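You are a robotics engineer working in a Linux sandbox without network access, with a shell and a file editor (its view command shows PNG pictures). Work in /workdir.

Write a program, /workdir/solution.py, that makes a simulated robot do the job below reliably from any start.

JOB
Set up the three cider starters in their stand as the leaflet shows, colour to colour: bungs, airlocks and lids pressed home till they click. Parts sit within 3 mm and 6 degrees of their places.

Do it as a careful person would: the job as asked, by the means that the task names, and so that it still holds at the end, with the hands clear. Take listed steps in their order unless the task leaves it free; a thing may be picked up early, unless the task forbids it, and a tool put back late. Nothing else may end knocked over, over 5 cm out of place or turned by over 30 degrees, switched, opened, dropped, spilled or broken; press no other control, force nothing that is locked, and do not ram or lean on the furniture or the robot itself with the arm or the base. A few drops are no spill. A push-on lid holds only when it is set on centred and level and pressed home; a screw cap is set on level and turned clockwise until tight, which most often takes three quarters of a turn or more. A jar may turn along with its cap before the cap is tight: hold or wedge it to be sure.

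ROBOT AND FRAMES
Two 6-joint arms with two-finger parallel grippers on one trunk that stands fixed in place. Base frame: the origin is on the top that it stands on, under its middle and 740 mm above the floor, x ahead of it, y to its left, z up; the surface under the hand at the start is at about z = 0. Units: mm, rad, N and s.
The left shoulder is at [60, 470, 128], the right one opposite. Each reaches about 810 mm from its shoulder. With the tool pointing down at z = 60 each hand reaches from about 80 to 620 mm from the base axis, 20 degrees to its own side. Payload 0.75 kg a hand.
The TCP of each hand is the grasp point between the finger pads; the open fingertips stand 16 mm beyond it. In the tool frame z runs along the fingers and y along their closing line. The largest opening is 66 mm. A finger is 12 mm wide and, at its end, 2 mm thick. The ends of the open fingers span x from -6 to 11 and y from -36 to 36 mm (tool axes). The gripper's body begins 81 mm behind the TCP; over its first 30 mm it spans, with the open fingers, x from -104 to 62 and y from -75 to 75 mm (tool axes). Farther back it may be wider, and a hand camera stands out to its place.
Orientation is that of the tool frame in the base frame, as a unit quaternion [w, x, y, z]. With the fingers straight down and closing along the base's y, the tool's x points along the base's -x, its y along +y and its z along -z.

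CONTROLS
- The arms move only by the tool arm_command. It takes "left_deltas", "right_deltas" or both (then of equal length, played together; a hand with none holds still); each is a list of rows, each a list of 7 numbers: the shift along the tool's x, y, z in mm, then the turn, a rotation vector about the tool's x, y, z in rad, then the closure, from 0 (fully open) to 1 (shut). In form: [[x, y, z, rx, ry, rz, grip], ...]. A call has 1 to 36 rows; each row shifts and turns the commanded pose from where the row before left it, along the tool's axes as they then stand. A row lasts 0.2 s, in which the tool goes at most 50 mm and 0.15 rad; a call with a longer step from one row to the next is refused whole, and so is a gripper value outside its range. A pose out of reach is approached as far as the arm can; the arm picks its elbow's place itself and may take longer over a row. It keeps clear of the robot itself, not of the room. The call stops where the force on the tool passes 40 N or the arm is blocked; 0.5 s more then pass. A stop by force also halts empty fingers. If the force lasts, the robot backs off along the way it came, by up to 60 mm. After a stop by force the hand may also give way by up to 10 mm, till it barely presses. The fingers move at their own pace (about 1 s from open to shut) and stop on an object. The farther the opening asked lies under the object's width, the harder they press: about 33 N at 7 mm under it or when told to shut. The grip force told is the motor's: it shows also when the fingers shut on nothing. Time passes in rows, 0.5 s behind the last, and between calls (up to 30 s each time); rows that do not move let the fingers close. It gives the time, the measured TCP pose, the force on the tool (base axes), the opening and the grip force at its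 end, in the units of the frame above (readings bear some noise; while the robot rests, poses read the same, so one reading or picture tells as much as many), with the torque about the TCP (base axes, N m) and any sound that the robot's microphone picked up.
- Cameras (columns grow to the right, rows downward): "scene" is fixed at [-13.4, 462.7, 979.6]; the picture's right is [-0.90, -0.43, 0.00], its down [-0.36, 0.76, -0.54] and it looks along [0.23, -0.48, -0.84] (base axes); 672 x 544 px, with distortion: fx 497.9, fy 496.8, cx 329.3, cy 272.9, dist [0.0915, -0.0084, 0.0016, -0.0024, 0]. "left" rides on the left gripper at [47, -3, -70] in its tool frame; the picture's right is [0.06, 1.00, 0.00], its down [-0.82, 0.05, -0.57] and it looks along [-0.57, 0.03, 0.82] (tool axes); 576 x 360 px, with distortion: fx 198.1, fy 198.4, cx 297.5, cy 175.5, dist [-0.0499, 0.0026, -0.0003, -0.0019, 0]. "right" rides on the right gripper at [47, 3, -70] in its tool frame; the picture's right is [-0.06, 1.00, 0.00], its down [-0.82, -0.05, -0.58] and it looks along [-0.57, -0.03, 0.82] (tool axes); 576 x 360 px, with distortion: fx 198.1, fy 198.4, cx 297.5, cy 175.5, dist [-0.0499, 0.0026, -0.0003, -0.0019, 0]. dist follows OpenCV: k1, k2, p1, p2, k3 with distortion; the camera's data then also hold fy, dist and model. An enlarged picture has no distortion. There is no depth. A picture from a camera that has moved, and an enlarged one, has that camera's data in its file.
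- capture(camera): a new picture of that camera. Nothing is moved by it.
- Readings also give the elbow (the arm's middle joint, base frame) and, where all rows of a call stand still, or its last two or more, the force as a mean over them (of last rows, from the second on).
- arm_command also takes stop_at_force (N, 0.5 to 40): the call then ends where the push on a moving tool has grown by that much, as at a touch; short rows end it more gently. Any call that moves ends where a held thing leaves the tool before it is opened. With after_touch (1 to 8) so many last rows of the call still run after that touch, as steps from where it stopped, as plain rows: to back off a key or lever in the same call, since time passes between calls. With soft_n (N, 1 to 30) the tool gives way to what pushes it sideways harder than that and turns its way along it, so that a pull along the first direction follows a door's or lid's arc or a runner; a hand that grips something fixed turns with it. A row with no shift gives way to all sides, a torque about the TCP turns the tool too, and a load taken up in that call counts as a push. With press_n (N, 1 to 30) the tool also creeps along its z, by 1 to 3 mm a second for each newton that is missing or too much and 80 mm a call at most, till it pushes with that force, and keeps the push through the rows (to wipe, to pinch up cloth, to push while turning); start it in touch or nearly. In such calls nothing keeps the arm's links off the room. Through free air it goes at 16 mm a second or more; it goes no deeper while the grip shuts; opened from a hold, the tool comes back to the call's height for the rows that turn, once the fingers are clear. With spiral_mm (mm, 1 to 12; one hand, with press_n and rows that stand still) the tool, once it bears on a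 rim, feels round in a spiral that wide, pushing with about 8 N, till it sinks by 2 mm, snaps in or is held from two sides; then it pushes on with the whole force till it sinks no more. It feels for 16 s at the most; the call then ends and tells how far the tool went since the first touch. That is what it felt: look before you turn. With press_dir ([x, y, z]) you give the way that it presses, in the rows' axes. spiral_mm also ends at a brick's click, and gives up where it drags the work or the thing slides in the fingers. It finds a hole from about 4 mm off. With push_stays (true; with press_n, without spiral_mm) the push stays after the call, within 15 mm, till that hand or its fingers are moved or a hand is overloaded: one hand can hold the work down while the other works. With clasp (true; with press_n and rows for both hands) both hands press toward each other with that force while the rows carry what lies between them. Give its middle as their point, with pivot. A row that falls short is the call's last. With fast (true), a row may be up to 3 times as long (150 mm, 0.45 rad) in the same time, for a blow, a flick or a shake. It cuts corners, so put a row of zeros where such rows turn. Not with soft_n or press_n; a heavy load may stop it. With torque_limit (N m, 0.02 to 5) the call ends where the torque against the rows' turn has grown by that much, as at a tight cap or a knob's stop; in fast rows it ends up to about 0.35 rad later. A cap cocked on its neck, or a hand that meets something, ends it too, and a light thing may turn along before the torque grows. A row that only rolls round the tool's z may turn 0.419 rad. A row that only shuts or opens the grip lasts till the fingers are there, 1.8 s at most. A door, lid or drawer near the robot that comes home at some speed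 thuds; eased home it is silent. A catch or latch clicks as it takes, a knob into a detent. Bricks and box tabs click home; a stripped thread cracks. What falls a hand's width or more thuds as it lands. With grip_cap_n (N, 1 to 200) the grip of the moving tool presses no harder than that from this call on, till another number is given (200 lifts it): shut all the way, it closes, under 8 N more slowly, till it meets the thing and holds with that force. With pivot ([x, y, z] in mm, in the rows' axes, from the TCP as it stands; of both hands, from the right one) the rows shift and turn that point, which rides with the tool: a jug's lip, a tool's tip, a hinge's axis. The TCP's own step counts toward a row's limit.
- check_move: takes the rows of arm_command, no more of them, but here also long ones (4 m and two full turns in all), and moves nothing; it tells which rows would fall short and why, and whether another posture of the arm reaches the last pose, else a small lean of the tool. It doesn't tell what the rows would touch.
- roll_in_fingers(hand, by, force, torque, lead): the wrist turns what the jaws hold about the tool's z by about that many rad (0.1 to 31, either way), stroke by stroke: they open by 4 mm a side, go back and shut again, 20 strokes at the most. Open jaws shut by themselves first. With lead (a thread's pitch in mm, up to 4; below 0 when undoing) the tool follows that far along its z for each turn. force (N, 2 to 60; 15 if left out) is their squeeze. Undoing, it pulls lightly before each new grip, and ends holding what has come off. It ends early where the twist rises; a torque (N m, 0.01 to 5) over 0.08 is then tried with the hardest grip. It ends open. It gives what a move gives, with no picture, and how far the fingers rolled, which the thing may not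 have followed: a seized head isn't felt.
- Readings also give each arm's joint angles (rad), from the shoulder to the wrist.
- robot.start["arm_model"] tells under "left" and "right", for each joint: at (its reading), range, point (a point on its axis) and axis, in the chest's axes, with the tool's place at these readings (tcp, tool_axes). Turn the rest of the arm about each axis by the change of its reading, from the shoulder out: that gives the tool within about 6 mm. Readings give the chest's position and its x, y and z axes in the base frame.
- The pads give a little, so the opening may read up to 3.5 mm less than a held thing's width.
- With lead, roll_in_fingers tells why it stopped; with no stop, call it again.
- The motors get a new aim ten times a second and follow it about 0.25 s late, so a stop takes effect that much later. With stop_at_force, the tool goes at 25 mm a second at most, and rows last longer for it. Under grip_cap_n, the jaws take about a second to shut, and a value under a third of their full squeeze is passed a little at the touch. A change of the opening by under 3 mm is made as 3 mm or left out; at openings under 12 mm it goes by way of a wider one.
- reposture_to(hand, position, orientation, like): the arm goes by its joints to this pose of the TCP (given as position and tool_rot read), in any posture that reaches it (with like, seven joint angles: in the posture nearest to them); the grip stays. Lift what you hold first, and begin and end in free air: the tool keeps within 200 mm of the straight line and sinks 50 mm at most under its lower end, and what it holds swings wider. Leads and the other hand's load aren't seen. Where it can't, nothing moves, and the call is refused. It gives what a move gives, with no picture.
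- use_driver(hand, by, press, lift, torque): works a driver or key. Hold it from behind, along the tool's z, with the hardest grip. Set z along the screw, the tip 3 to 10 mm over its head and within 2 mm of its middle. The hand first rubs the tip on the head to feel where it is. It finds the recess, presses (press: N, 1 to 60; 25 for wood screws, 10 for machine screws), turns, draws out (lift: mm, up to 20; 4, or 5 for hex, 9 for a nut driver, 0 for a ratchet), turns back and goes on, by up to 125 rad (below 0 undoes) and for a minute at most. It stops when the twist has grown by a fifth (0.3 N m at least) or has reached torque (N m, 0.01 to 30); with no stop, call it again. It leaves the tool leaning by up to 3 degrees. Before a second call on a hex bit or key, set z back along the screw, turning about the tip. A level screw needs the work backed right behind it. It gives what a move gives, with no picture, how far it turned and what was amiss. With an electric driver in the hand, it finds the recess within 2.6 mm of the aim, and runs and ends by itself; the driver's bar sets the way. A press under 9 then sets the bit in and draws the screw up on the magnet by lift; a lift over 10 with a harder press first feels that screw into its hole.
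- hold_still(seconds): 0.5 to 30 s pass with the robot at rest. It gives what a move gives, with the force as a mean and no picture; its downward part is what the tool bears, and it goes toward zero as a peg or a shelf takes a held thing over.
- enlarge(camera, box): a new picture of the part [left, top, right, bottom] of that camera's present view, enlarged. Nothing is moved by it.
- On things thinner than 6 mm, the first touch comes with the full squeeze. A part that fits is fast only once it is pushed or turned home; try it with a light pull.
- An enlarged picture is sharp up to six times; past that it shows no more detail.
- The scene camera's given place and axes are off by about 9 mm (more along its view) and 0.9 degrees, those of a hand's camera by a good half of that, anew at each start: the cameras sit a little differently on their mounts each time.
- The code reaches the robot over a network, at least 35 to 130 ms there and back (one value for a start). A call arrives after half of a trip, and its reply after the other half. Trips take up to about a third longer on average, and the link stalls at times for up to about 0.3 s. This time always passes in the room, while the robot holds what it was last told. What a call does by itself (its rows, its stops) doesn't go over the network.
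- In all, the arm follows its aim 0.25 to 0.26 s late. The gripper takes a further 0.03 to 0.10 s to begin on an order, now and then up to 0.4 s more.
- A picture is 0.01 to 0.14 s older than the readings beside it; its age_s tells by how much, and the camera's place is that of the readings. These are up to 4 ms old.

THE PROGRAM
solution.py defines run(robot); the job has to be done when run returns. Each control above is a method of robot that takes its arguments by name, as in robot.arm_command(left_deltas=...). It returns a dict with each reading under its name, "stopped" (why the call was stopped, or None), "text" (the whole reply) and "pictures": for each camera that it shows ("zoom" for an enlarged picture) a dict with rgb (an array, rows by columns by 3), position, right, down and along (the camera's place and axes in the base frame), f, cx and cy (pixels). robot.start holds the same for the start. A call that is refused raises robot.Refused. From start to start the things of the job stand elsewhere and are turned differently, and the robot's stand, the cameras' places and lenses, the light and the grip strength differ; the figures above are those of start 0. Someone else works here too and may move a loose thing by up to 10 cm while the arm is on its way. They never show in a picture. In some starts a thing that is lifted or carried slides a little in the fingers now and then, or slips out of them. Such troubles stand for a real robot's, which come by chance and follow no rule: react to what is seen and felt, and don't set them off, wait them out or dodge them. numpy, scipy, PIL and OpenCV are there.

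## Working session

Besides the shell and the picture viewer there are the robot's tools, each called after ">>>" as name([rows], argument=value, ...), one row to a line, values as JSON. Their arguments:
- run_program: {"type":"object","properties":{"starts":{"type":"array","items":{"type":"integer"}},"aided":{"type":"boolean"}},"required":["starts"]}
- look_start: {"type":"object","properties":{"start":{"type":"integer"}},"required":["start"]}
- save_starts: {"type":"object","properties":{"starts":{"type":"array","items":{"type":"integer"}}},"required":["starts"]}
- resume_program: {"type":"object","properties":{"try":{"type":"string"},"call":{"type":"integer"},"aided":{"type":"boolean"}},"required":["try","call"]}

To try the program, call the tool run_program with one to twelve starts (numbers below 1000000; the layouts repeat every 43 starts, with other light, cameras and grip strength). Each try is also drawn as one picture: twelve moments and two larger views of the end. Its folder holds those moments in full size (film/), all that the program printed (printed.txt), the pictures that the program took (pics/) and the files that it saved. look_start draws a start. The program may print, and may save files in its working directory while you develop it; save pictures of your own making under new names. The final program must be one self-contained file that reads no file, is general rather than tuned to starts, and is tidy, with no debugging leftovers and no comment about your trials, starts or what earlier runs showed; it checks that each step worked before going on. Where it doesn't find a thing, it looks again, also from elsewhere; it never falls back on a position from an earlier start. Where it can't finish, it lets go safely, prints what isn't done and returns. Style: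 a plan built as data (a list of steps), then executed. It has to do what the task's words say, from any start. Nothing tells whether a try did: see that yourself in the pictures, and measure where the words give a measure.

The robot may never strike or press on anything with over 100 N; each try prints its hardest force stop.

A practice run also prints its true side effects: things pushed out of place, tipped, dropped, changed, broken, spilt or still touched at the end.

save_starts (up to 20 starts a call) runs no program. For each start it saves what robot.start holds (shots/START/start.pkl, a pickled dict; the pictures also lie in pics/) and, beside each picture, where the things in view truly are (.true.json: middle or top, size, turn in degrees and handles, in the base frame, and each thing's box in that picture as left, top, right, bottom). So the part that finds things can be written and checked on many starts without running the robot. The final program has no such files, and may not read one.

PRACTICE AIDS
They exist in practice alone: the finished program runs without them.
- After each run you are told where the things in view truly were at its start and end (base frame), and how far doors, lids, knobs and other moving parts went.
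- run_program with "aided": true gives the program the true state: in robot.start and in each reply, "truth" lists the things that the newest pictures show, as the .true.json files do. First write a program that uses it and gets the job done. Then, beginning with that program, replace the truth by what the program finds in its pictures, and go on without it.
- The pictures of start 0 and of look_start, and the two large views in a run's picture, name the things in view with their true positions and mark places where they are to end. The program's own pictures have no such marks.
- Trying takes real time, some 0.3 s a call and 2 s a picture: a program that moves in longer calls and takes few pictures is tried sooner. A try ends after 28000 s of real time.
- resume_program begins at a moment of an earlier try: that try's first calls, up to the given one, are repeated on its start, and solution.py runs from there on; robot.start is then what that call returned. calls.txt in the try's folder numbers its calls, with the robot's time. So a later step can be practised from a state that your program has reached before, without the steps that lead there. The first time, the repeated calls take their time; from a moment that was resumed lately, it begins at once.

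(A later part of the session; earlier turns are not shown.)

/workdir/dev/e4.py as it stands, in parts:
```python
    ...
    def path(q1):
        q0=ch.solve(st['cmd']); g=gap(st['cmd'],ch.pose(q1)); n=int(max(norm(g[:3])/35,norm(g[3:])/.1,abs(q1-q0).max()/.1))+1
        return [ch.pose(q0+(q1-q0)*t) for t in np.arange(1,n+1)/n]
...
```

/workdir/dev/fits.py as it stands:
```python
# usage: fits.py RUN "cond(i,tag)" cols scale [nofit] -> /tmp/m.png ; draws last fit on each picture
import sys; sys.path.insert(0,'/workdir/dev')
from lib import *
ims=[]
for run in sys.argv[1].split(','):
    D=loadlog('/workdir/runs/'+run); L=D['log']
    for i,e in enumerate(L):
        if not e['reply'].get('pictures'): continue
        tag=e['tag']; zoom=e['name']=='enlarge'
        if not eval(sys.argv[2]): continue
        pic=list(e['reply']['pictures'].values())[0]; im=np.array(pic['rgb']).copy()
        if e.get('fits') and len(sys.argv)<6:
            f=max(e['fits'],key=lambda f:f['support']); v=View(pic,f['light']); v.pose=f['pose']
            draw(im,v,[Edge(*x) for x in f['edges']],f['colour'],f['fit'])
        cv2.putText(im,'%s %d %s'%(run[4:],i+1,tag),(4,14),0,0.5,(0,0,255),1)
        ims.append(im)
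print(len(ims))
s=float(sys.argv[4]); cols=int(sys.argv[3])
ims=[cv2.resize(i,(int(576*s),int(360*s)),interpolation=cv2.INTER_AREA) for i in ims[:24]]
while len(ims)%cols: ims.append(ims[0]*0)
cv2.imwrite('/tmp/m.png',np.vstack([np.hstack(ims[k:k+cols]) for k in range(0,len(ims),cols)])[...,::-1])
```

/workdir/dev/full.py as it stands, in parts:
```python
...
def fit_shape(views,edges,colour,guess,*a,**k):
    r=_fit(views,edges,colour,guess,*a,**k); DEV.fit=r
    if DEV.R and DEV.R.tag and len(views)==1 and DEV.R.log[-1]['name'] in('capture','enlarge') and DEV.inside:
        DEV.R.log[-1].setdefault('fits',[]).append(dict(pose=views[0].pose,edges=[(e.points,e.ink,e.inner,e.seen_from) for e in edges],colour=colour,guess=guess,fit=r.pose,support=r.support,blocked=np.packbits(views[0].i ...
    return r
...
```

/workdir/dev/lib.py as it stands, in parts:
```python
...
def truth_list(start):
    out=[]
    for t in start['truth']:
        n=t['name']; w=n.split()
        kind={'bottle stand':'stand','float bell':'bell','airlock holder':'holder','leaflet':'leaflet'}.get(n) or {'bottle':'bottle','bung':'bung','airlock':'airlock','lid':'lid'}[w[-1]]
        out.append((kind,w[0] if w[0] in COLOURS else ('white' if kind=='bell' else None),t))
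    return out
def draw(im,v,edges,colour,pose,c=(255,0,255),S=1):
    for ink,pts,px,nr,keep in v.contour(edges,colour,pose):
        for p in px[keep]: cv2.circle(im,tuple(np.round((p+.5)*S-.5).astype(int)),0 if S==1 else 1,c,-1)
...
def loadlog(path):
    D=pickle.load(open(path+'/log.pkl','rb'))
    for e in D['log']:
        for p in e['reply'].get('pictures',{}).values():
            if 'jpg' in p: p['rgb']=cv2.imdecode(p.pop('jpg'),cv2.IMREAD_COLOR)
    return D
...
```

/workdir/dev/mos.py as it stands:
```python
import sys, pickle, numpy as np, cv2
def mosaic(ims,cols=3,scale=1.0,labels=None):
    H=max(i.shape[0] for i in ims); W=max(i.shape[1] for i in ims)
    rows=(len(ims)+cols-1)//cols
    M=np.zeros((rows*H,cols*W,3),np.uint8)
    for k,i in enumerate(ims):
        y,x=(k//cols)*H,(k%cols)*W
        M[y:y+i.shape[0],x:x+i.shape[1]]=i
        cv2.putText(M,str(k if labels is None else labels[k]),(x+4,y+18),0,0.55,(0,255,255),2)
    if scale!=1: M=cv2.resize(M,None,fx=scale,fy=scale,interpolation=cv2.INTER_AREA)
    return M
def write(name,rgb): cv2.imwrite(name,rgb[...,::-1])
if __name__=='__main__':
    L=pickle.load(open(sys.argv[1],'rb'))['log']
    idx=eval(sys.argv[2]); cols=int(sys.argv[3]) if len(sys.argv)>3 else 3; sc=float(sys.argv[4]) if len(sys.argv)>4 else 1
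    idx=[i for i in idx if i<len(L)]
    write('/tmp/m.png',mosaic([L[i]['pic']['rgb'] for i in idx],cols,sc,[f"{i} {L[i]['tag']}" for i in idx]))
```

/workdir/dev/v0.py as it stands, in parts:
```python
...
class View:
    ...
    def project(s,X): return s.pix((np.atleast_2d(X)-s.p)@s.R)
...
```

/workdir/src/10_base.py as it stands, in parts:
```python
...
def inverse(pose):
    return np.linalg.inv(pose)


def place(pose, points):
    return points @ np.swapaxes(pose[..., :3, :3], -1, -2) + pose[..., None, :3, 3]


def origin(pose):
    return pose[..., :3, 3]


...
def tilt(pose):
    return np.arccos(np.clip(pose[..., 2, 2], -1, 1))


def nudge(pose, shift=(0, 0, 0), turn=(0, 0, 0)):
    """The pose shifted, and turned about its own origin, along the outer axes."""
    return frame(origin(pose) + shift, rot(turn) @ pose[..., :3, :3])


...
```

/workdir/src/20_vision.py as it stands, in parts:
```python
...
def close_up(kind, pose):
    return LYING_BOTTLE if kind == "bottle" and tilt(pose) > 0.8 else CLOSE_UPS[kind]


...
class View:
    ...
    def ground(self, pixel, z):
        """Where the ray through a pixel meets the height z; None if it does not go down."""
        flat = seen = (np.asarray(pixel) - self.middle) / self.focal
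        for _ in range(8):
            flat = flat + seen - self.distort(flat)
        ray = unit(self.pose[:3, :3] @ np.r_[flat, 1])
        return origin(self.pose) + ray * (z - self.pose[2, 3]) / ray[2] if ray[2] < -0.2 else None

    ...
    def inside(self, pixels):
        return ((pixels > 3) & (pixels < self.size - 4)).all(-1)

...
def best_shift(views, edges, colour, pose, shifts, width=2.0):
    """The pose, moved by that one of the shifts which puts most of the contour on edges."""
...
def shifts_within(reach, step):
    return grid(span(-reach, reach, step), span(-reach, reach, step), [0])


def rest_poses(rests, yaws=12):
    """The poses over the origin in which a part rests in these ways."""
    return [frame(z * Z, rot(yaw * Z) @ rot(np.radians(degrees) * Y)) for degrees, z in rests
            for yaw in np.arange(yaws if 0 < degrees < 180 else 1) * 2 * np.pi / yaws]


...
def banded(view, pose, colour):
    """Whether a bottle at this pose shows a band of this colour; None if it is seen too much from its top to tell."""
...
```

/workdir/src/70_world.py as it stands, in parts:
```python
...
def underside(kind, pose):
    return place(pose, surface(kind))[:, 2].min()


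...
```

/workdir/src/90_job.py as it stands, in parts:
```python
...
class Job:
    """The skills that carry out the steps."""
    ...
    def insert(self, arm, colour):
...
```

```bash
cd /workdir && export OMP_NUM_THREADS=1 OPENBLAS_NUM_THREADS=1 && cat dev/rec.py && sed -n 1,200p dev/full.py | cut -c1-220
```

```text
import pickle, time, traceback
np.set_printoptions(suppress=True, linewidth=200, precision=2)
class Rec:
    """dev wrapper: records every call"""
    def __init__(s, robot): s.robot=robot; s.start=robot.start; s.Refused=robot.Refused; s.log=[]; s.tag=''; s.truth={}; s.t=0
    def __getattr__(s, name):
        def f(**k):
            r=getattr(s.robot,name)(**k)
            s.t=r.get('t',s.t)
            s.log.append(dict(name=name,args=k,reply=r,tag=s.tag))
            return r
        return f
    def save(s, **more):
        pickle.dump(dict(start=s.start,log=s.log,**more),open('log.pkl','wb'))
def truth_list(start):
    out=[]
    for t in start.get('truth') or []:
        n=t['name']; w=n.split()
        kind={'bottle stand':'stand','float bell':'bell','airlock holder':'holder','leaflet':'leaflet'}.get(n) or {'bottle':'bottle','bung':'bung','airlock':'airlock','lid':'lid'}.get(w[-1])
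        out.append((kind,w[0] if w[0] in COLOURS else ('white' if kind=='bell' else None),t))
    return out
def check_world(w,start):
    T=truth_list(start); A=[];B=[];N=[]
    for t in w.parts+[w.stand]:
        cand=[np.array(x['centre'][:2]) for k,c,x in T if k==t.kind and c==t.colour]
        if t.lost: print('   MISSING',t)
        elif cand: A.append(origin(t.pose)[:2]); B.append(min(cand,key=lambda p:norm(p-A[-1]))); N.append(str(t))
    if not A: return frame()
    A=np.array(A);B=np.array(B); ok=norm(A-B)<40
    for _ in range(2):
        a,b=A[ok]-A[ok].mean(0),B[ok]-B[ok].mean(0); th=np.arctan2((a[:,0]*b[:,1]-a[:,1]*b[:,0]).sum(),(a*b).sum())
        R=rot(th*Z)[:2,:2]; t=B[ok].mean(0)-R@A[ok].mean(0); e=norm(A@R.T+t-B); ok=e<6
    print('gauge',t.round(1),np.degrees(th).round(2),'err',e.round(1),'BAD' if e.max()>5 else '',[n for n,x in zip(N,e) if x>5],'walls',w.walls,'holder',None if w.holder.pose is None else origin(w.holder.pose)[:2],'leaflet',None if w.leaflet.pose is None else origin(w.leaflet.pose)[:2])
    return frame(np.r_[t,0],rot(th*Z))

# ---- dev instrumentation
import json
DEV=type('D',(),{})(); DEV.R=None; DEV.G=frame(); DEV.lines=[]; DEV.truth={}; DEV.seen=[]
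def note(*a):
    DEV.lines.append('%4d t%4.0f '%(len(DEV.R.log),DEV.R.t)+' '.join(str(x) for x in a))
def true_of(t,near=None):
    for e in DEV.R.log[:-12:-1]:
        c=[x for k,cc,x in truth_list(e['reply']) if (k,cc)==(t.kind,t.colour)]
        if c:
            x=min(c,key=lambda x:0 if near is None else norm(np.array(x['centre'])-near))
            return np.array(x['centre']),x['tilt']
    return np.full(3,np.nan),-1
def vs(t,pose):
    if pose is None: return 'lost'
    p=origin(DEV.G@pose); c,tilt=true_of(t,p)
    return 'est-true %s tilt %.0f/%s true %s'%((p-c).round(1),np.degrees(np.arccos(np.clip(pose[2,2],-1,1))),tilt,c)
def wrap_(cls,name,before=None,after=None):
    f=getattr(cls,name)
    def g(self,*a,**k):
        if before: before(self,*a,**k)
        try: r=f(self,*a,**k)
        except Trouble as e:
            if after and name.startswith('see_'): after(self,None,*a,**k)
            raise
        if after: after(self,r,*a,**k)
        return r
    setattr(cls,name,g)
_fit=fit_shape
def fit_shape(views,edges,colour,guess,*a,**k):
    r=_fit(views,edges,colour,guess,*a,**k); DEV.fit=r
    if DEV.R and DEV.R.tag and len(views)==1 and DEV.R.log[-1]['name'] in('capture','enlarge') and DEV.inside:
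        DEV.R.log[-1].setdefault('fits',[]).append(dict(pose=views[0].pose,edges=[(e.points,e.ink,e.inner,e.seen_from) for e in edges],colour=colour,guess=guess,fit=r.pose,support=r.support,blocked=np.packbits(views[0].i
    return r
DEV.inside=False
def tag(s): DEV.R.tag=s; DEV.inside=True
def sup():
    DEV.inside=False; F=DEV.R.log[-1].get('fits') or [dict(support=-1)]
    return 'sup %.2f/%.2f'%(F[0]['support'],max(f['support'] for f in F))
def lean_(hand): return round(np.degrees(np.arctan2(-hand[2,0],-hand[2,2])))
wrap_(Job,'see_part',lambda s,a,t,r:(tag('part %s'%t),setattr(DEV,'p0',t.pose)),lambda s,f,a,t,r:note('  see_part',t,sup(),'moved',None if t.pose is None else gap(DEV.p0,t.pose)[:3].round(1),vs(t,t.pose)))
wrap_(Job,'see_held',lambda s,a:(tag('held %s'%a.held),setattr(DEV,'p0',a.in_hand)),lambda s,f,a:note('  see_held',a.held,sup(),'w',a.opening,'dG',(origin(a.in_hand)-origin(DEV.p0)).round(1),np.degrees(swing(axis(DEV.p0)
wrap_(Job,'see_stand',lambda s,a:tag('stand'),lambda s,f,a:note('  see_stand',sup(),vs(s.world.stand,s.world.stand.pose)))
wrap_(Job,'see_starter',lambda s,a,c:(tag('top %s'%s.world.starter(c)[-1]),setattr(DEV,'top',s.world.starter(c)[-1]),setattr(DEV,'p0',s.world.feet[c])),lambda s,f,a,c:note('  see_starter',DEV.top,sup(),'moved',(s.world.f
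for n in ('pick','finish','search'): wrap_(Job,n,lambda s,t,*a,n=n:(note(n.upper(),t,*a),setattr(DEV.R,'tag',n+' '+str(t))))
wrap_(Job,'put',lambda s,a,*r:(note('PUT',a.held,*r,a.name,'lean',a.grip.lean,lean_(inverse(a.in_hand))),setattr(DEV.R,'tag','put '+str(a.held))))
class Abort(BaseException): pass
DEV.mishaps=0; DEV.limit=10; DEV.tmax=2600
def _rec(s,a):
    if a.name!='left': return
    DEV.inside=False
    note('RECOVER',sys.exc_info()[1]); DEV.mishaps+=1
    if not isinstance(sys.exc_info()[1],Trouble): print(traceback.format_exc()[-900:])
    if DEV.mishaps>=DEV.limit: raise Abort()
wrap_(Job,'recover',_rec)
def _time(s,*a,**k):
    if DEV.R.t>DEV.tmax: raise Abort()
wrap_(Job,'travel',_time)
wrap_(Job,'travel',None,lambda s,r,a,g:note('  at',a.name,origin(a.pose).round(0),'q',a.q.round(2),'miss',gap(a.true_pose(g),a.pose)[:3].round(1)))
wrap_(Arm,'descend',None,lambda s,r,p,h:note('    descend',h[-1],'miss',gap(nudge(p,h[-1]*Z),s.pose)[:3].round(1),np.degrees(gap(p,s.pose)[3:]).round(1)))
def _sunk(s,r,p,st,push=0.):
    e=DEV.R.log[-1]['reply']; t=s.held
    note('    sink %.1f push %.0f'%(st,push),'off',gap(p,s.pose)[:3].round(1),np.degrees(gap(p,s.pose)[3:]).round(1),'Fz',e[s.name+'_force'][2],e.get('heard',''))
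wrap_(Arm,'sink',None,_sunk)
wrap_(Job,'spot_part',lambda s,a,v,t:tag('spot %s'%t),lambda s,f,a,v,t:note('  spot',t,sup(),'lost' if t.lost else vs(t,t.pose)))
wrap_(Job,'see_table',lambda s,a:setattr(DEV.R,'tag','table'))
_bell=bell_showing
def bell_showing(v,f):
    r=_bell(v,f); note('    white',r); return r
def _cmd(s,r,rows,**k):
    if r['stopped'] or r.get('heard'): note('    !!',s.name,r['stopped'],r.get('heard'),'F',r[s.name+'_force'],'w',s.opening)
wrap_(Arm,'command',None,_cmd)
def _surveyed(w,r): DEV.G=check_world(w,dict(truth=list({(x['name'],tuple(x['centre'])):x for e in DEV.R.log for x in e['reply'].get('truth') or []}.values())))
wrap_(World,'first_survey',None,_surveyed)
import sys
_run=run
def run(robot):
    R=DEV.R=Rec(robot)
    try: _run(R)
    except Abort: print('ABORT')
    except Exception: print(traceback.format_exc()[-1500:])
    finally:
        print('calls',len(R.log),'t',R.t)
        open('trace.txt','w').write('\n'.join(DEV.lines)+'\n')
        for e in R.log:
            for p in e['reply'].get('pictures',{}).values(): p['jpg']=cv2.imencode('.webp',np.asarray(p.pop('rgb')),[cv2.IMWRITE_WEBP_QUALITY,95])[1]
        R.save(G=DEV.G)
```

```bash
cd /workdir && export OMP_NUM_THREADS=1 OPENBLAS_NUM_THREADS=1 && cat > /tmp/lean.py <<'E'
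import sys; sys.path.insert(0,'/workdir/dev')
from lib import *
D=loadlog('/workdir/runs/026_start97'); L=D['log']; G=D['G']
seen=set()
for i,e in enumerate(L[:490]):
    for k,c,t in truth_list(e['reply']):
        if (k,c)==('bottle','red'):
            s=(tuple(t['centre']),t['tilt'])
            if s not in seen: seen.add(s); print(i,t)
E
python3 /tmp/lean.py | cut -c1-300
```

```text
0 {'name': 'red starter bottle', 'centre': [488.0, 180.0, 61.0], 'size': [56.0, 56.0, 122.0], 'yaw': -92.0, 'tilt': 0, 'foot_top_z': [0.0, 122.0]}
148 {'name': 'red starter bottle', 'centre': [486.0, 182.0, 109.0], 'size': [56.0, 56.0, 122.0], 'yaw': -92.0, 'tilt': 1, 'foot_top_z': [47.0, 170.0]}
149 {'name': 'red starter bottle', 'centre': [487.0, 182.0, 110.0], 'size': [56.0, 56.0, 122.0], 'yaw': -92.0, 'tilt': 1, 'foot_top_z': [48.0, 171.0]}
150 {'name': 'red starter bottle', 'centre': [484.0, 182.0, 113.0], 'size': [56.0, 56.0, 122.0], 'yaw': -91.0, 'tilt': 3, 'foot_top_z': [50.0, 176.0]}
151 {'name': 'red starter bottle', 'centre': [444.0, 214.0, 65.0], 'size': [56.0, 56.0, 122.0], 'yaw': -92.0, 'tilt': 36, 'foot_top_z': [-8.0, 137.0]}
448 {'name': 'red starter bottle', 'centre': [546.0, 52.0, 27.0], 'size': [56.0, 56.0, 122.0], 'yaw': -16.0, 'tilt': 90, 'foot_top_z': [-5.0, 60.0]}
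```

```bash
cd /workdir && export OMP_NUM_THREADS=1 OPENBLAS_NUM_THREADS=1 && cat > /tmp/lean.py <<'E'
import sys; sys.path.insert(0,'/workdir/dev')
from lib import *
D=loadlog('/workdir/runs/026_start97'); L=D['log']; G=D['G']
true=place(inverse(G),np.array([[444,214,65.]]))[0]
def V(e):
    f=e['fits'][0]; v=View(list(e['reply']['pictures'].values())[0],f['light']); v.pose=f['pose']
    v.ink['blocked']=255*np.unpackbits(f['blocked']).reshape(v.rgb.shape[:2]); v.lenient=v.enlarged; return v
PROPPED=Job.PROPPED; ims=[]
LEANS=[(30,67),(60,55)]
for i in range(160,320):
    e=L[i]
    if e['name']!='capture' or not e.get('fits') or L[i+1]['name']!='enlarge': continue
    wide,close=V(e),V(L[i+1])
    if not close.inside(close.project(true[None]))[0]: continue
    g=e['fits'][0]['guess']; pixel=wide.project(origin(g)[None])[0]
    t0=time.time(); fits=[]
    for pose in rest_poses(LEANS,12):
        edges,guess=close_up('bottle',pose),nudge(pose,wide.ground(pixel,pose[2,3])*[1,1,0])
        guess=best_shift([wide],edges,'red',guess,shifts_within(32,2))
        fits.append(fit_shape([wide],edges,'red',guess,[5,5,3,.15,.15,.15],(4,3,2)))
    fits=sorted(fits,key=lambda f:-f.merit)[:5]; out=[]
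    for f in fits:
        edges=close_up('bottle',f.pose)
        o=fit_shape([close],edges,'red',f.pose,PROPPED,(12,8,5,3,2)); out.append(o)
    o=max(out,key=lambda f:f.merit)
    print(i,'wide sup %.2f'%fits[0].support,(origin(fits[0].pose)-true).round(0),'tilt %.0f'%np.degrees(tilt(fits[0].pose)),'| close sup %.2f in %.2f'%(o.support,o.in_sight),(origin(o.pose)-true).round(1),'tilt %.0f'%np.degrees(tilt(o.pose)),'under %.0f'%underside('bottle',o.pose),banded(close,o.pose,'red'),'%.1fs'%(time.time()-t0))
    im=close.rgb.copy(); draw(im,close,close_up('bottle',o.pose),'red',o.pose); ims.append(cv2.resize(im,None,fx=.66,fy=.66,interpolation=cv2.INTER_AREA))
ims=ims[:20]
while len(ims)%4: ims.append(ims[0]*0)
cv2.imwrite('/tmp/m.png',np.vstack([np.hstack(ims[k:k+4]) for k in range(0,len(ims),4)])[...,::-1])
E
python3 /tmp/lean.py | cut -c1-200
```

```text
163 wide sup 0.75 [ 0.  0. -0.] tilt 29 | close sup 0.60 in 0.47 [  2.2  -0.8 -16.2] tilt 31 under -18 None 1.3s
167 wide sup 0.55 [-1. -3.  1.] tilt 29 | close sup 0.53 in 1.00 [-0.2 -2.4 -2.2] tilt 30 under -4 None 1.4s
172 wide sup 0.72 [-1. -1.  2.] tilt 31 | close sup 0.48 in 1.00 [ 0.2  0.1 -1.8] tilt 33 under -3 True 1.4s
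176 wide sup 0.53 [-45.   8.  -0.] tilt 31 | close sup 0.30 in 0.66 [-28.9  12.7   6.1] tilt 31 under 5 False 1.4s
180 wide sup 0.66 [-1. -0.  1.] tilt 33 | close sup 0.69 in 1.00 [ 0.7  0.4 -1.2] tilt 35 under -2 True 1.4s
184 wide sup 0.61 [ 2. -0. -1.] tilt 30 | close sup 0.45 in 1.00 [-0.9 -0.9  5. ] tilt 31 under 3 None 1.4s
188 wide sup 0.68 [ 1. -0.  1.] tilt 34 | close sup 0.81 in 1.00 [ 2.  -1.5 -1.2] tilt 36 under -2 None 0.7s
192 wide sup 0.58 [-3.  7.  1.] tilt 29 | close sup 0.56 in 0.93 [-0.9 -2.6  1.4] tilt 30 under -0 None 0.8s
196 wide sup 0.63 [-1. -1.  2.] tilt 28 | close sup 0.42 in 1.00 [-6.8 -1.3 -5.2] tilt 32 under -7 None 0.9s
201 wide sup 0.71 [-5. -0.  1.] tilt 31 | close sup 0.58 in 1.00 [-1.7 -3.8 -6. ] tilt 32 under -7 None 0.7s
210 wide sup 0.55 [-9.  8.  6.] tilt 31 | close sup 0.49 in 0.88 [-13.8   8.   10.6] tilt 39 under 11 False 0.8s
216 wide sup 0.61 [-4. -4.  3.] tilt 28 | close sup 0.54 in 1.00 [-1.4 -0.3  5.5] tilt 32 under 4 None 0.8s
223 wide sup 0.55 [  1.  17. -14.] tilt 59 | close sup 0.46 in 1.00 [-2.5 -4.1  3.8] tilt 27 under 2 True 1.0s
228 wide sup 0.54 [-4.  4.  3.] tilt 32 | close sup 0.61 in 1.00 [-0.5  1.5 -1.8] tilt 34 under -3 None 0.9s
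232 wide sup 0.63 [ 0. -2.  1.] tilt 30 | close sup 0.46 in 1.00 [  3.2   0.  -16.2] tilt 33 under -17 True 0.8s
240 wide sup 0.75 [-2. -2.  1.] tilt 33 | close sup 0.54 in 0.57 [-2.2 -1.7  2.2] tilt 32 under 1 None 0.7s
245 wide sup 0.63 [-2.  0.  2.] tilt 29 | close sup 0.65 in 1.00 [-2.7 -0.1  0. ] tilt 31 under -2 False 0.8s
257 wide sup 0.67 [-14.  14.  -0.] tilt 30 | close sup 0.56 in 1.00 [  8.9 -13.8  -8.6] tilt 33 under -10 False 0.6s
261 wide sup 0.53 [ 8. -2. -9.] tilt 59 | close sup 0.39 in 0.79 [15.3 -8.5 -0.6] tilt 24 under -3 False 0.8s
267 wide sup 0.67 [-7.  4.  4.] tilt 31 | close sup 0.49 in 1.00 [-1.5 -2.4 -9.6] tilt 56 under -2 None 0.8s
271 wide sup 0.66 [-3. -1.  3.] tilt 33 | close sup 0.61 in 1.00 [-1.7  0.4 -0.7] tilt 35 under -2 True 0.9s
276 wide sup 0.66 [  9. -50.   1.] tilt 26 | close sup 0.40 in 1.00 [  8.7 -52.1   1.9] tilt 26 under -0 False 0.7s
285 wide sup 0.87 [ 3. -3.  4.] tilt 39 | close sup 0.71 in 0.31 [ 13.9 -11.4 -28.3] tilt 39 under -28 False 0.7s
293 wide sup 0.61 [-2. -2.  4.] tilt 33 | close sup 0.74 in 1.00 [-0.7  1.  -1.5] tilt 36 under -2 True 0.7s
297 wide sup 0.59 [24. -7. -2.] tilt 27 | close sup 0.43 in 1.00 [27.8 -8.6 -6.3] tilt 29 under -8 False 0.7s
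301 wide sup 0.72 [-2. -1.  3.] tilt 33 | close sup 0.73 in 1.00 [-0.8 -0.6 -1.9] tilt 36 under -2 True 0.7s
308 wide sup 0.62 [-2. -0.  0.] tilt 30 | close sup 0.55 in 1.00 [  5.5  -6.5 -12.2] tilt 31 under -14 None 0.7s
317 wide sup 0.72 [-0. -2. -0.] tilt 29 | close sup 0.66 in 0.55 [-0.3 -0.2 -2.5] tilt 28 under -4 None 0.7s
```

```bash
cd /workdir && grep -n "RECOVER" runs/026_start55/trace.txt | cut -c1-150; awk 'NR>=14 && NR<=75' runs/026_start55/trace.txt | cut -c1-175
```

```text
25: 123 t 164 RECOVER injected drop of the red bottle
61: 212 t 316 RECOVER the red bottle is not where it was
70: 227 t 338 RECOVER the red bottle is not where it was
80: 246 t 365 RECOVER stopped in row 1 (right hand): the force on the tool passed its limit at 40 N (the readings are from after the stop)
  95 t 138     sink 6.0 push 2 off [-2.5  0.3 10. ] [ 0.2  0.2 -0.2] Fz 2.6 
  96 t 139     sink 6.0 push 2 off [-2.9  1.1  2.5] [ 0.2  0.1 -0.2] Fz 1.3 
  97 t 140     sink 5.5 push 2 off [-0.6  0.3 -0.6] [-0.2 -0.5 -0.2] Fz 10.8 
  98 t 140     sink 2.4 push 2 off [-0.6  0.3 -0.6] [-0.3 -0.5 -0.2] Fz 0.8 
 103 t 144   see_starter yellow bottle sup 0.89/0.89 moved [-0.8  1.  -0.4] est-true [-0.   0.7 -0. ] tilt 0/0 true [415. 145.  69.]
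 103 t 144 PICK red bottle red True
 106 t 148   at left [538. 384. 179.] q [-0.16  0.15  1.61 -0.06  0.92  0.15] miss [ 1.2 -1.1  1.9]
 108 t 148   see_part red bottle sup 0.85/0.85 moved [ 1.2  0.2 -0.1] est-true [0.9 0.4 0. ] tilt 0/0 true [540. 386.  61.]
 110 t 151     descend 28 miss [-0.4  0.4 -0.3] [-0.2  0.   0.3]
 112 t 151   see_part red bottle sup 0.75/0.75 moved [ 0.2 -0.  -0.2] est-true [ 1.1  0.4 -0.2] tilt 0/0 true [540. 386.  61.]
 114 t 153     descend 0 miss [0.7 0.7 0.3] [-0.   0.2  0. ]
 123 t 164 RECOVER injected drop of the red bottle
 129 t 171 SEARCH red bottle
 131 t 176   at left [409. 277. 297.] q [-0.7   0.27  1.04  0.43  1.97  1.37] miss [-6.4  0.3 16.3]
 135 t 176   spot red bottle sup 0.68/0.73 lost
 137 t 191   at left [330. 146. 268.] q [-1.12  0.42  0.97  0.59  2.02 -1.95] miss [-0.1 -1.1 -1.9]
 140 t 191   spot red bottle sup 0.27/0.80 est-true [-0.6  2.1 -0.9] tilt 90/90 true [550. 382.  28.]
 140 t 191 PICK red bottle red True
 143 t 210   at left [549. 388.  92.] q [-0.17  0.52  1.27  0.    1.33  0.13] miss [0.6 4.7 2.8]
 145 t 210   see_part red bottle sup 0.82/0.82 moved [ 2.6 -1.5 -0.2] est-true [ 2.   0.6 -1. ] tilt 90/90 true [550. 382.  28.]
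 146 t 211     descend 28 miss [-0.1 -0.9 -0.5] [ 0.1 -0.2  0.1]
 148 t 212   see_part red bottle sup 0.81/0.81 moved [-0.7 -0.2  0.1] est-true [ 1.3  0.4 -0.9] tilt 90/90 true [550. 382.  28.]
 150 t 214     descend 0 miss [-0.6  0.1 -1.5] [-0.2  0.1 -0.2]
 155 t 219   see_held red bottle sup 0.84/0.84 w 54.8 dG [-0.5 -0.1  0.7] [ 0. -1. -0.] est-true [ 1.4 -0.4 -0.9] tilt 91/91 true [547. 382.  74.]
 155 t 219 PUT red bottle red True left lean 90 89
 157 t 234   at left [146. 154.  88.] q [-1.32  0.01  2.04  0.02  1.07 -0.27] miss [ 5.4 -5.1  0.1]
 159 t 234   see_held red bottle sup 0.83/0.83 w 54.8 dG [ 0.3  0.2 -0.3] [0. 0. 0.] est-true [-0.  -1.9  0.5] tilt 90/90 true [149. 158.  83.]
 164 t 239     descend 6 miss [ 0.4 -0.  -0.3] [ 0.5 -0.3 -0. ]
 165 t 240     sink 6.0 push 1 off [-0.4 -2.7  1.4] [-0.3  0.1 -0. ] Fz 1.7 
 166 t 240     sink 5.4 push 1 off [-0.6 -2.3  0.3] [-0.4  0.2 -0. ] Fz 17.2 
 167 t 241     sink 4.3 push 1 off [-0.6 -2.3  0.3] [-0.4  0.2 -0. ] Fz 16.8 
 171 t 246 PICK red bottle red True
 175 t 263   at right [140. 152.  87.] q [ 1.28  0.7   1.18  0.77  0.82 -1.25] miss [-1.2 -3.  -3.8]
 177 t 263   see_part red bottle sup 0.68/0.68 moved [ 3.7 10.4 -2.2] est-true [-1.6  5.  -2.2] tilt 90/90 true [148. 164.  28.]
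 182 t 268     descend 28 miss [1.  0.3 0.1] [0.2 0.1 0.1]
 184 t 268   see_part red bottle sup 0.56/0.61 moved [-1.1  0.9  1.4] est-true [-2.7  5.9 -0.8] tilt 90/90 true [148. 164.  28.]
 188 t 272     descend 0 miss [ 0.1 -0.2  0.5] [-0.1 -0.5 -0.4]
 193 t 276   see_held red bottle sup 0.40/0.74 w 54.8 dG [ 8.3 -0.1  3.9] [ 0. 35.  0.] est-true [-1.4  4.4 -9.2] tilt 55/89 true [148. 162.  71.]
 193 t 276 PUT red bottle red True right lean -45 -10
 196 t 303   at right [ -33. -188.  129.] q [ 1.94 -0.03  1.96 -0.06  1.36 -0.42] miss [-1.   0.6  2.6]
 198 t 303   see_held red bottle sup 0.65/0.65 w 54.8 dG [1.3 0.1 0.7] [0. 5. 0.] est-true [  4.   -3.3 -10.7] tilt 4/35 true [ -21. -196.  129.]
 201 t 306     descend 6 miss [-0.2  0.9  0.1] [ 0.3 -0.1 -0.2]
 202 t 307     sink 6.0 push 1 off [-0.3  1.5 -1.5] [-0.2 -0.1  0. ] Fz 2.2 
 203 t 308     sink 2.5 push 1 off [-0.1  1.4 -2.1] [-0.2 -0.1  0. ] Fz 0.8 
 207 t 312 PICK red bottle red True
 210 t 316   at right [ -20. -197.  177.] q [ 1.87 -0.35  2.12 -0.    1.15  0.01] miss [ 0.3 -0.   0.5]
 212 t 316   see_part red bottle sup 0.23/0.28 moved [0. 0. 0.] est-true [-31.    6.4  33. ] tilt 0/90 true [  14. -204.   28.]
 212 t 316 RECOVER the red bottle is not where it was
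 214 t 318 SEARCH red bottle
 216 t 321   at right [  -9. -255.  228.] q [ 1.71 -0.41  2.    0.21  1.58  0.72] miss [ 0.4  1.2 -0.9]
 218 t 321   spot red bottle sup 0.62/0.70 est-true [-0.6  1.3 -0.9] tilt 91/90 true [  14. -204.   28.]
 218 t 321 PICK red bottle red True
 221 t 335   at right [  13. -207.   86.] q [ 1.21 -0.26  2.6   1.06  0.89 -1.97] miss [-0.4 -1.7 -3.2]
 223 t 335   see_part red bottle sup 0.63/0.73 moved [-5.   2.7 -2.1] est-true [-5.6  4.  -2.9] tilt 90/90 true [  14. -204.   28.]
 225 t 337     descend 28 miss [ 0.4 -0.7 -0.6] [ 0.2 -0.3  0.4]
 227 t 338   see_part red bottle sup 0.48/0.60 moved [0. 0. 0.] est-true [-5.6  4.  -2.9] tilt 90/90 true [  14. -204.   28.]
 227 t 338 RECOVER the red bottle is not where it was
 229 t 339 SEARCH red bottle
 231 t 345   at right [  27. -199.  212.] q [ 1.39 -0.43  2.12  0.44  1.26  0.7 ] miss [1.2 0.7 1.2]
 233 t 345   spot red bottle sup 0.57/0.57 est-true [ 0.1  0.3 -3. ] tilt 90/90 true [  14. -204.   28.]
 233 t 345 PICK red bottle red True
 236 t 358   at right [  58. -245.   77.] q [ 0.81 -0.25  2.71  1.07  1.08  0.76] miss [ 0.1 -2.  -3. ]
```

```bash
cd /workdir && grep -n -B3 -A3 "RECOVER" runs/026_start91/trace.txt | tail -32 | cut -c1-175; echo; grep -n -B4 -A5 "RECOVER" runs/026_start49/trace.txt | tail -12 | cut -c1-175
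```

```text
--
230- 554 t 633 PICK red airlock red True
231- 558 t 643   at left [367. 605.  67.] q [ 0.55  0.41  1.68 -0.2   1.62 -0.39] miss [ 1.  -1.8 -7.8]
232- 560 t 643   see_part red airlock sup 0.19/0.23 moved [0. 0. 0.] est-true [13.3 -7.2 -0. ] tilt 90/90 true [347. 609.  17.]
233: 560 t 643 RECOVER the red airlock is not where it was
234- 562 t 645 SEARCH red airlock
235- 564 t 650   at left [273. 586. 253.] q [ 0.52 -0.42  1.9  -0.01  1.62  0.87] miss [ 1.1 -1.2  3.3]
236- 566 t 650   spot red airlock sup 0.99/0.99 est-true [0.6 1.5 0.5] tilt 90/90 true [347. 609.  17.]
--
242- 583 t 665     descend 0 miss [-0.9  0.3  0.1] [-0.   0.1 -0.3]
243- 588 t 669   see_held red airlock sup 0.99/0.99 w 32.0 dG [-0.5  0.2 -1.7] [-0.  1. -0.] est-true [-0.4  1.5  1.6] tilt 90/90 true [346. 609.  75.]
244- 588 t 669 PUT red airlock red True left lean 90 91
245: 590 t 680 RECOVER the left arm cannot get there
246- 592 t 681 PUT red airlock red True left lean 90 91
247- 595 t 693   at left [380. -15. 215.] q [-1.23  0.39  1.78  2.21  0.9  -2.36] miss [ 3.7 -6.5 -4.7]
248- 597 t 693   see_held red airlock sup 1.00/1.00 w 32.0 dG [ 0.1  0.  -0.2] [ 0.  0. -0.] est-true [-1.6  1.2  1.3] tilt 1/0 true [382. -17. 209.]
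--
381- 895 t1024 PICK green lid green True
382- 898 t1030   at left [235. -38.  76.] q [-1.25  0.56  1.28  0.01  1.11  0.21] miss [1.7 0.6 0.8]
383- 900 t1030   see_part green lid sup 0.63/0.63 moved [0. 0. 0.] est-true [-0.5 -0.3 -0.5] tilt 0/0 true [231. -37.   6.]
384: 900 t1030 RECOVER the green lid is not where it was
385- 902 t1032 SEARCH green lid
386- 904 t1038   at left [315.  61. 270.] q [-0.8   0.57  0.72 -0.6   1.96 -1.32] miss [  2.2   0.2 -19.3]
387- 906 t1038   spot green lid sup 0.70/0.70 lost
--
392- 915 t1050 PICK green lid green True
393- 919 t1059   at left [237. -37.  73.] q [-1.29  0.58  1.26  0.14  1.13 -0.46] miss [ 2.8  0.9 -2.3]
394- 921 t1059   see_part green lid sup 0.63/0.63 moved [0. 0. 0.] est-true [ 0.3  0.  -0.1] tilt 0/0 true [231. -37.   6.]
395: 921 t1059 RECOVER the green lid is not where it was
396- 923 t1061 SEARCH green lid
397- 926 t1074   at right [ 255. -134.  252.] q [ 1.11 -0.2   1.79 -0.14  1.1  -2.34] miss [ 0.1  0.6 -2.7]
398- 928 t1074   spot green lid sup 0.63/0.63 lost

29- 141 t 206   at left [400. 406.  85.] q [-0.21  0.45  1.54  0.08  1.8   0.08] miss [-3.2 -3.2 -2.1]
--
244- 569 t 700     sink 4.7 push 0 off [-0.  -0.8 30.1] [ 0.1  0.1 -0.1] Fz 4.6 
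245- 570 t 700     sink 1.1 push 0 off [-0.  -0.9 29.7] [ 0.1  0.1 -0.1] Fz 3.8 
246- 575 t 704     white 0.2022058823529412
247- 575 t 704   see_starter bell sup 0.85/0.85 moved [0. 0. 0.] est-true [-0.1  1.7  1.4] tilt 0/0 true [423.   9. 165.]
248: 575 t 704 RECOVER the bell does not sit as it should
249- 577 t 706 FINISH bell
250- 581 t 716   at left [430.  10. 268.] q [-0.87  0.42  0.98 -0.07  1.15  0.28] miss [ 1.2 -0.4 -6. ]
251- 582 t 716     white 1.0
252- 582 t 716   see_starter bell sup 0.88/0.88 moved [ 1.1 -1.5 -1. ] est-true [1.  0.2 0.5] tilt 0/0 true [423.   9. 165.]
253- 582 t 716 PICK bell green True
```

```bash
cd /workdir && export OMP_NUM_THREADS=1 OPENBLAS_NUM_THREADS=1 && grep -n "see_held.*bottle.*w 5[0-9]" runs/02[356]_*/trace.txt | sed 's/runs\///; s/\/trace.txt//' | cut -c1-190; python3 dev/fits.py 026_start55,026_start91 "(run[-2:]=='55' and i+1 in (145,155,177,184,193,198,223,227)) or (run[-2:]=='91' and i+1 in (900,906,921,928))" 4 0.66
```

```text
023_start1:21: 123 t 184   see_held yellow bottle sup 0.53/0.91 w 54.8 dG [-7.4 -2.6  5.7] [1. 9. 1.] est-true [ 4.6 15.4 -0.1] tilt 81/90 true [214. 353.  81.]
023_start1:24: 127 t 199   see_held yellow bottle sup 0.85/0.85 w 54.8 dG [ 0. -2.  1.] [2. 0. 1.] est-true [  2.8  -2.1 -15.4] tilt 2/9 true [348. 606. 130.]
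023_start12:17: 115 t 173   see_held yellow bottle sup 0.78/0.78 w 53.8 dG [ 0.  -0.3 -0.3] [-0. -1.  0.] est-true [ 1.8 -0.9 -0.4] tilt 90/91 true [455. 307.  74.]
023_start12:20: 119 t 185   see_held yellow bottle sup 0.74/0.74 w 53.8 dG [ 0.6  0.1 -0.2] [-0.  1. -0.] est-true [ 0.8 -0.8  0.2] tilt 90/91 true [145. 160.  84.]
023_start12:30: 144 t 213   see_held yellow bottle sup 0.55/0.63 w 54.6 dG [ 0.2  0.5 -0.3] [-0. -0.  0.] est-true [ 0.8 -0.  -0.8] tilt 91/91 true [141. 161.  76.]
023_start12:33: 149 t 233   see_held yellow bottle sup 0.65/0.65 w 54.6 dG [ 0.4 -0.8 -0.3] [ 0.  0. -0.] est-true [-0.   0.5  1. ] tilt 0/1 true [146. 161. 118.]
023_start4:17: 115 t 179   see_held yellow bottle sup 0.71/0.71 w 54.6 dG [ 1.5  0.  -1.4] [ 0.  1. -0.] est-true [-0.9 -0.1  1. ] tilt 91/90 true [341. 506.  81.]
023_start4:20: 119 t 194   see_held yellow bottle sup 0.71/0.71 w 54.6 dG [-0.  -0.   0.1] [ 0. -0. -0.] est-true [0.3 0.7 1.1] tilt 0/1 true [399. 484. 111.]
023_start5:35: 159 t 250   see_held red bottle sup 0.63/0.63 w 54.5 dG [-0.2 -0.4 -1. ] [-0.  2.  0.] est-true [-0.  -0.5  0.4] tilt 87/87 true [153. 244.  78.]
023_start5:38: 164 t 267   see_held red bottle sup 0.67/0.67 w 54.5 dG [ 0.1  0.3 -0.2] [ 0. -0. -0.] est-true [0.7 1.7 1.7] tilt 90/89 true [415. 501.  81.]
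023_start5:93: 291 t 469   see_held red bottle sup 0.75/0.75 w 54.5 dG [ 2.9 -1.9 -0.3] [ 0. -0.  0.] est-true [-1.8 -2.5 -1.3] tilt 89/90 true [ 279. -130.   73.]
023_start5:96: 296 t 490   see_held red bottle sup 0.71/0.71 w 54.5 dG [-0.4 -0.3 -0.9] [ 1. -2.  1.] est-true [ 0.6 -0.9 -2. ] tilt 2/1 true [418. 501. 111.]
023_start6:17: 116 t 181   see_held yellow bottle sup 0.42/0.67 w 54.7 dG [ 0.1 -0.1 -0.5] [-0.  1.  0.] est-true [-1.3  1.  -2.1] tilt 88/89 true [368. 331.  79.]
023_start6:20: 121 t 201   see_held yellow bottle sup 0.74/0.74 w 54.7 dG [ 0.1  0.1 -0.7] [ 0.  1. -0.] est-true [ 0.4  0.7 -2.3] tilt 89/89 true [-30. 179.  86.]
023_start8:17: 117 t 188   see_held yellow bottle sup 0.68/0.68 w 54.6 dG [ 2.1 -0.1 -0.7] [ 0.  1. -0.] est-true [-0.4  0.7  1.2] tilt 90/90 true [255. 313.  80.]
023_start8:20: 121 t 203   see_held yellow bottle sup 0.65/0.65 w 54.6 dG [-0.1 -0.2 -0.3] [-0. -1.  0.] est-true [-0.4  0.6  0.2] tilt 1/0 true [117. -78. 110.]
025_start44:61: 193 t 256   see_held red bottle sup 0.61/0.61 w 54.5 dG [-1.1  0.  -0.4] [1. 0. 1.] est-true [ 5.5  2.1 -0.1] tilt 90/90 true [250. 144.  79.]
025_start44:64: 198 t 273   see_held red bottle sup 0.67/0.67 w 54.5 dG [ 4.3 -0.8  1.6] [-1.  2. -0.] est-true [ 0.2 -0.2 -2.9] tilt 2/2 true [131. 164. 119.]
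025_start44:68: 204 t 289   see_held red bottle sup 0.63/0.63 w 54.5 dG [-0.2  2.4  0.5] [-0. -0. -0.] est-true [-1.4  2.7 -3.2] tilt 1/1 true [410. 486. 114.]
025_start53:124: 315 t 464   see_held green bottle sup 0.70/0.70 w 54.5 dG [-2.2  0.6 -1.6] [ 0. -1.  0.] est-true [-1.4 -5.5  1.3] tilt 90/90 true [334. 435.  80.]
025_start53:127: 320 t 484   see_held green bottle sup 0.67/0.67 w 54.5 dG [0.5 0.  0.3] [-0.  1. -0.] est-true [-0.5  0.5 -5.8] tilt 1/0 true [417. 560. 121.]
026_start49:34: 156 t 218   see_held red bottle sup 0.62/0.62 w 54.6 dG [ 0.6 -0.2 -0.7] [-0.  0.  0.] est-true [ 1.5  0.3 -1. ] tilt 90/91 true [384. 418.  76.]
026_start49:37: 161 t 237   see_held red bottle sup 0.67/0.67 w 54.6 dG [0.8 0.1 0.6] [ 0. -1. -0.] est-true [-0.9  0.4  0.1] tilt 2/3 true [-30. 180. 114.]
026_start52:38: 159 t 232   see_held red bottle sup 0.61/0.61 w 55.1 dG [-2.4  0.6 -0. ] [-1. -0. -1.] est-true [ 4.9 -4.6  2. ] tilt 91/89 true [477. 375.  76.]
026_start52:41: 164 t 251   see_held red bottle sup 0.65/0.65 w 55.1 dG [0.3 0.7 0.8] [1. 1. 1.] est-true [ 0.3  1.3 -6.2] tilt 2/2 true [385. 496. 120.]
026_start55:37: 155 t 219   see_held red bottle sup 0.84/0.84 w 54.8 dG [-0.5 -0.1  0.7] [ 0. -1. -0.] est-true [ 1.4 -0.4 -0.9] tilt 91/91 true [547. 382.  74.]
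026_start55:40: 159 t 234   see_held red bottle sup 0.83/0.83 w 54.8 dG [ 0.3  0.2 -0.3] [0. 0. 0.] est-true [-0.  -1.9  0.5] tilt 90/90 true [149. 158.  83.]
026_start55:51: 193 t 276   see_held red bottle sup 0.40/0.74 w 54.8 dG [ 8.3 -0.1  3.9] [ 0. 35.  0.] est-true [-1.4  4.4 -9.2] tilt 55/89 true [148. 162.  71.]
026_start55:54: 198 t 303   see_held red bottle sup 0.65/0.65 w 54.8 dG [1.3 0.1 0.7] [0. 5. 0.] est-true [  4.   -3.3 -10.7] tilt 4/35 true [ -21. -196.  129.]
026_start55:87: 266 t 388   see_held red bottle sup 0.60/0.66 w 54.6 dG [ 0.7 -0.1  0.4] [-0.  0.  0.] est-true [ 0.3 -0.7 -2.2] tilt 89/90 true [  14. -204.   80.]
026_start55:90: 271 t 403   see_held red bottle sup 0.65/0.65 w 54.6 dG [-0.4  0.1  0.2] [-0. -0.  0.] est-true [0.1 0.  0.1] tilt 0/1 true [ -18. -199.  115.]
026_start57:47: 180 t 274   see_held red bottle sup 0.68/0.68 w 55.2 dG [-0.2  0.   0.4] [ 0.  0. -0.] est-true [0.1 0.4 0.5] tilt 91/90 true [85. 90. 80.]
026_start57:50: 185 t 292   see_held red bottle sup 0.73/0.73 w 54.9 dG [-0.1  0.   0.1] [-0. -0.  0.] est-true [-0.3  0.5  0.8] tilt 1/0 true [237.   0. 111.]
026_start89:67: 224 t 299   see_held green bottle sup 0.61/0.61 w 55.2 dG [ 0.1 -0.2  0.7] [-0.  0.  0.] est-true [-0.7  0.5 -2.5] tilt 89/90 true [297. 572.  78.]
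026_start89:70: 228 t 307   see_held green bottle sup 0.70/0.70 w 55.2 dG [-0.2  0.2  0.7] [ 0. -0. -0.] est-true [-0.7 -0.5 -3.5] tilt 90/91 true [357. 603.  88.]
026_start89:81: 257 t 344   see_held green bottle sup 0.64/0.64 w 55.2 dG [-2.3  0.1 -0.6] [-0. -1. -0.] est-true [3.5 4.9 0.4] tilt 90/90 true [356. 602.  81.]
026_start89:84: 262 t 360   see_held green bottle sup 0.50/0.91 w 55.2 dG [-7.  -1.  12.1] [ 0. 12.  0.] est-true [ -2.1   2.  -19.6] tilt 12/1 true [ 39. 205. 116.]
026_start89:88: 269 t 376   see_held green bottle sup 0.88/0.88 w 55.2 dG [-0.2 -0.3 -0.4] [ 0. -0.  0.] est-true [  1.6   0.3 -19.6] tilt 0/11 true [357. 603. 131.]
026_start97:205: 506 t 862   see_held red bottle sup 0.72/0.72 w 55.3 dG [ 1.   0.2 -0.7] [-0.  2.  0.] est-true [ 0.3 -0.2  0.4] tilt 90/89 true [544.  51.  69.]
026_start97:208: 511 t 884   see_held red bottle sup 0.70/0.70 w 55.3 dG [-0.  -0.3  0.1] [ 0. -0. -0.] est-true [0.6 0.7 0.4] tilt 1/1 true [ 46. 140. 114.]
12
```

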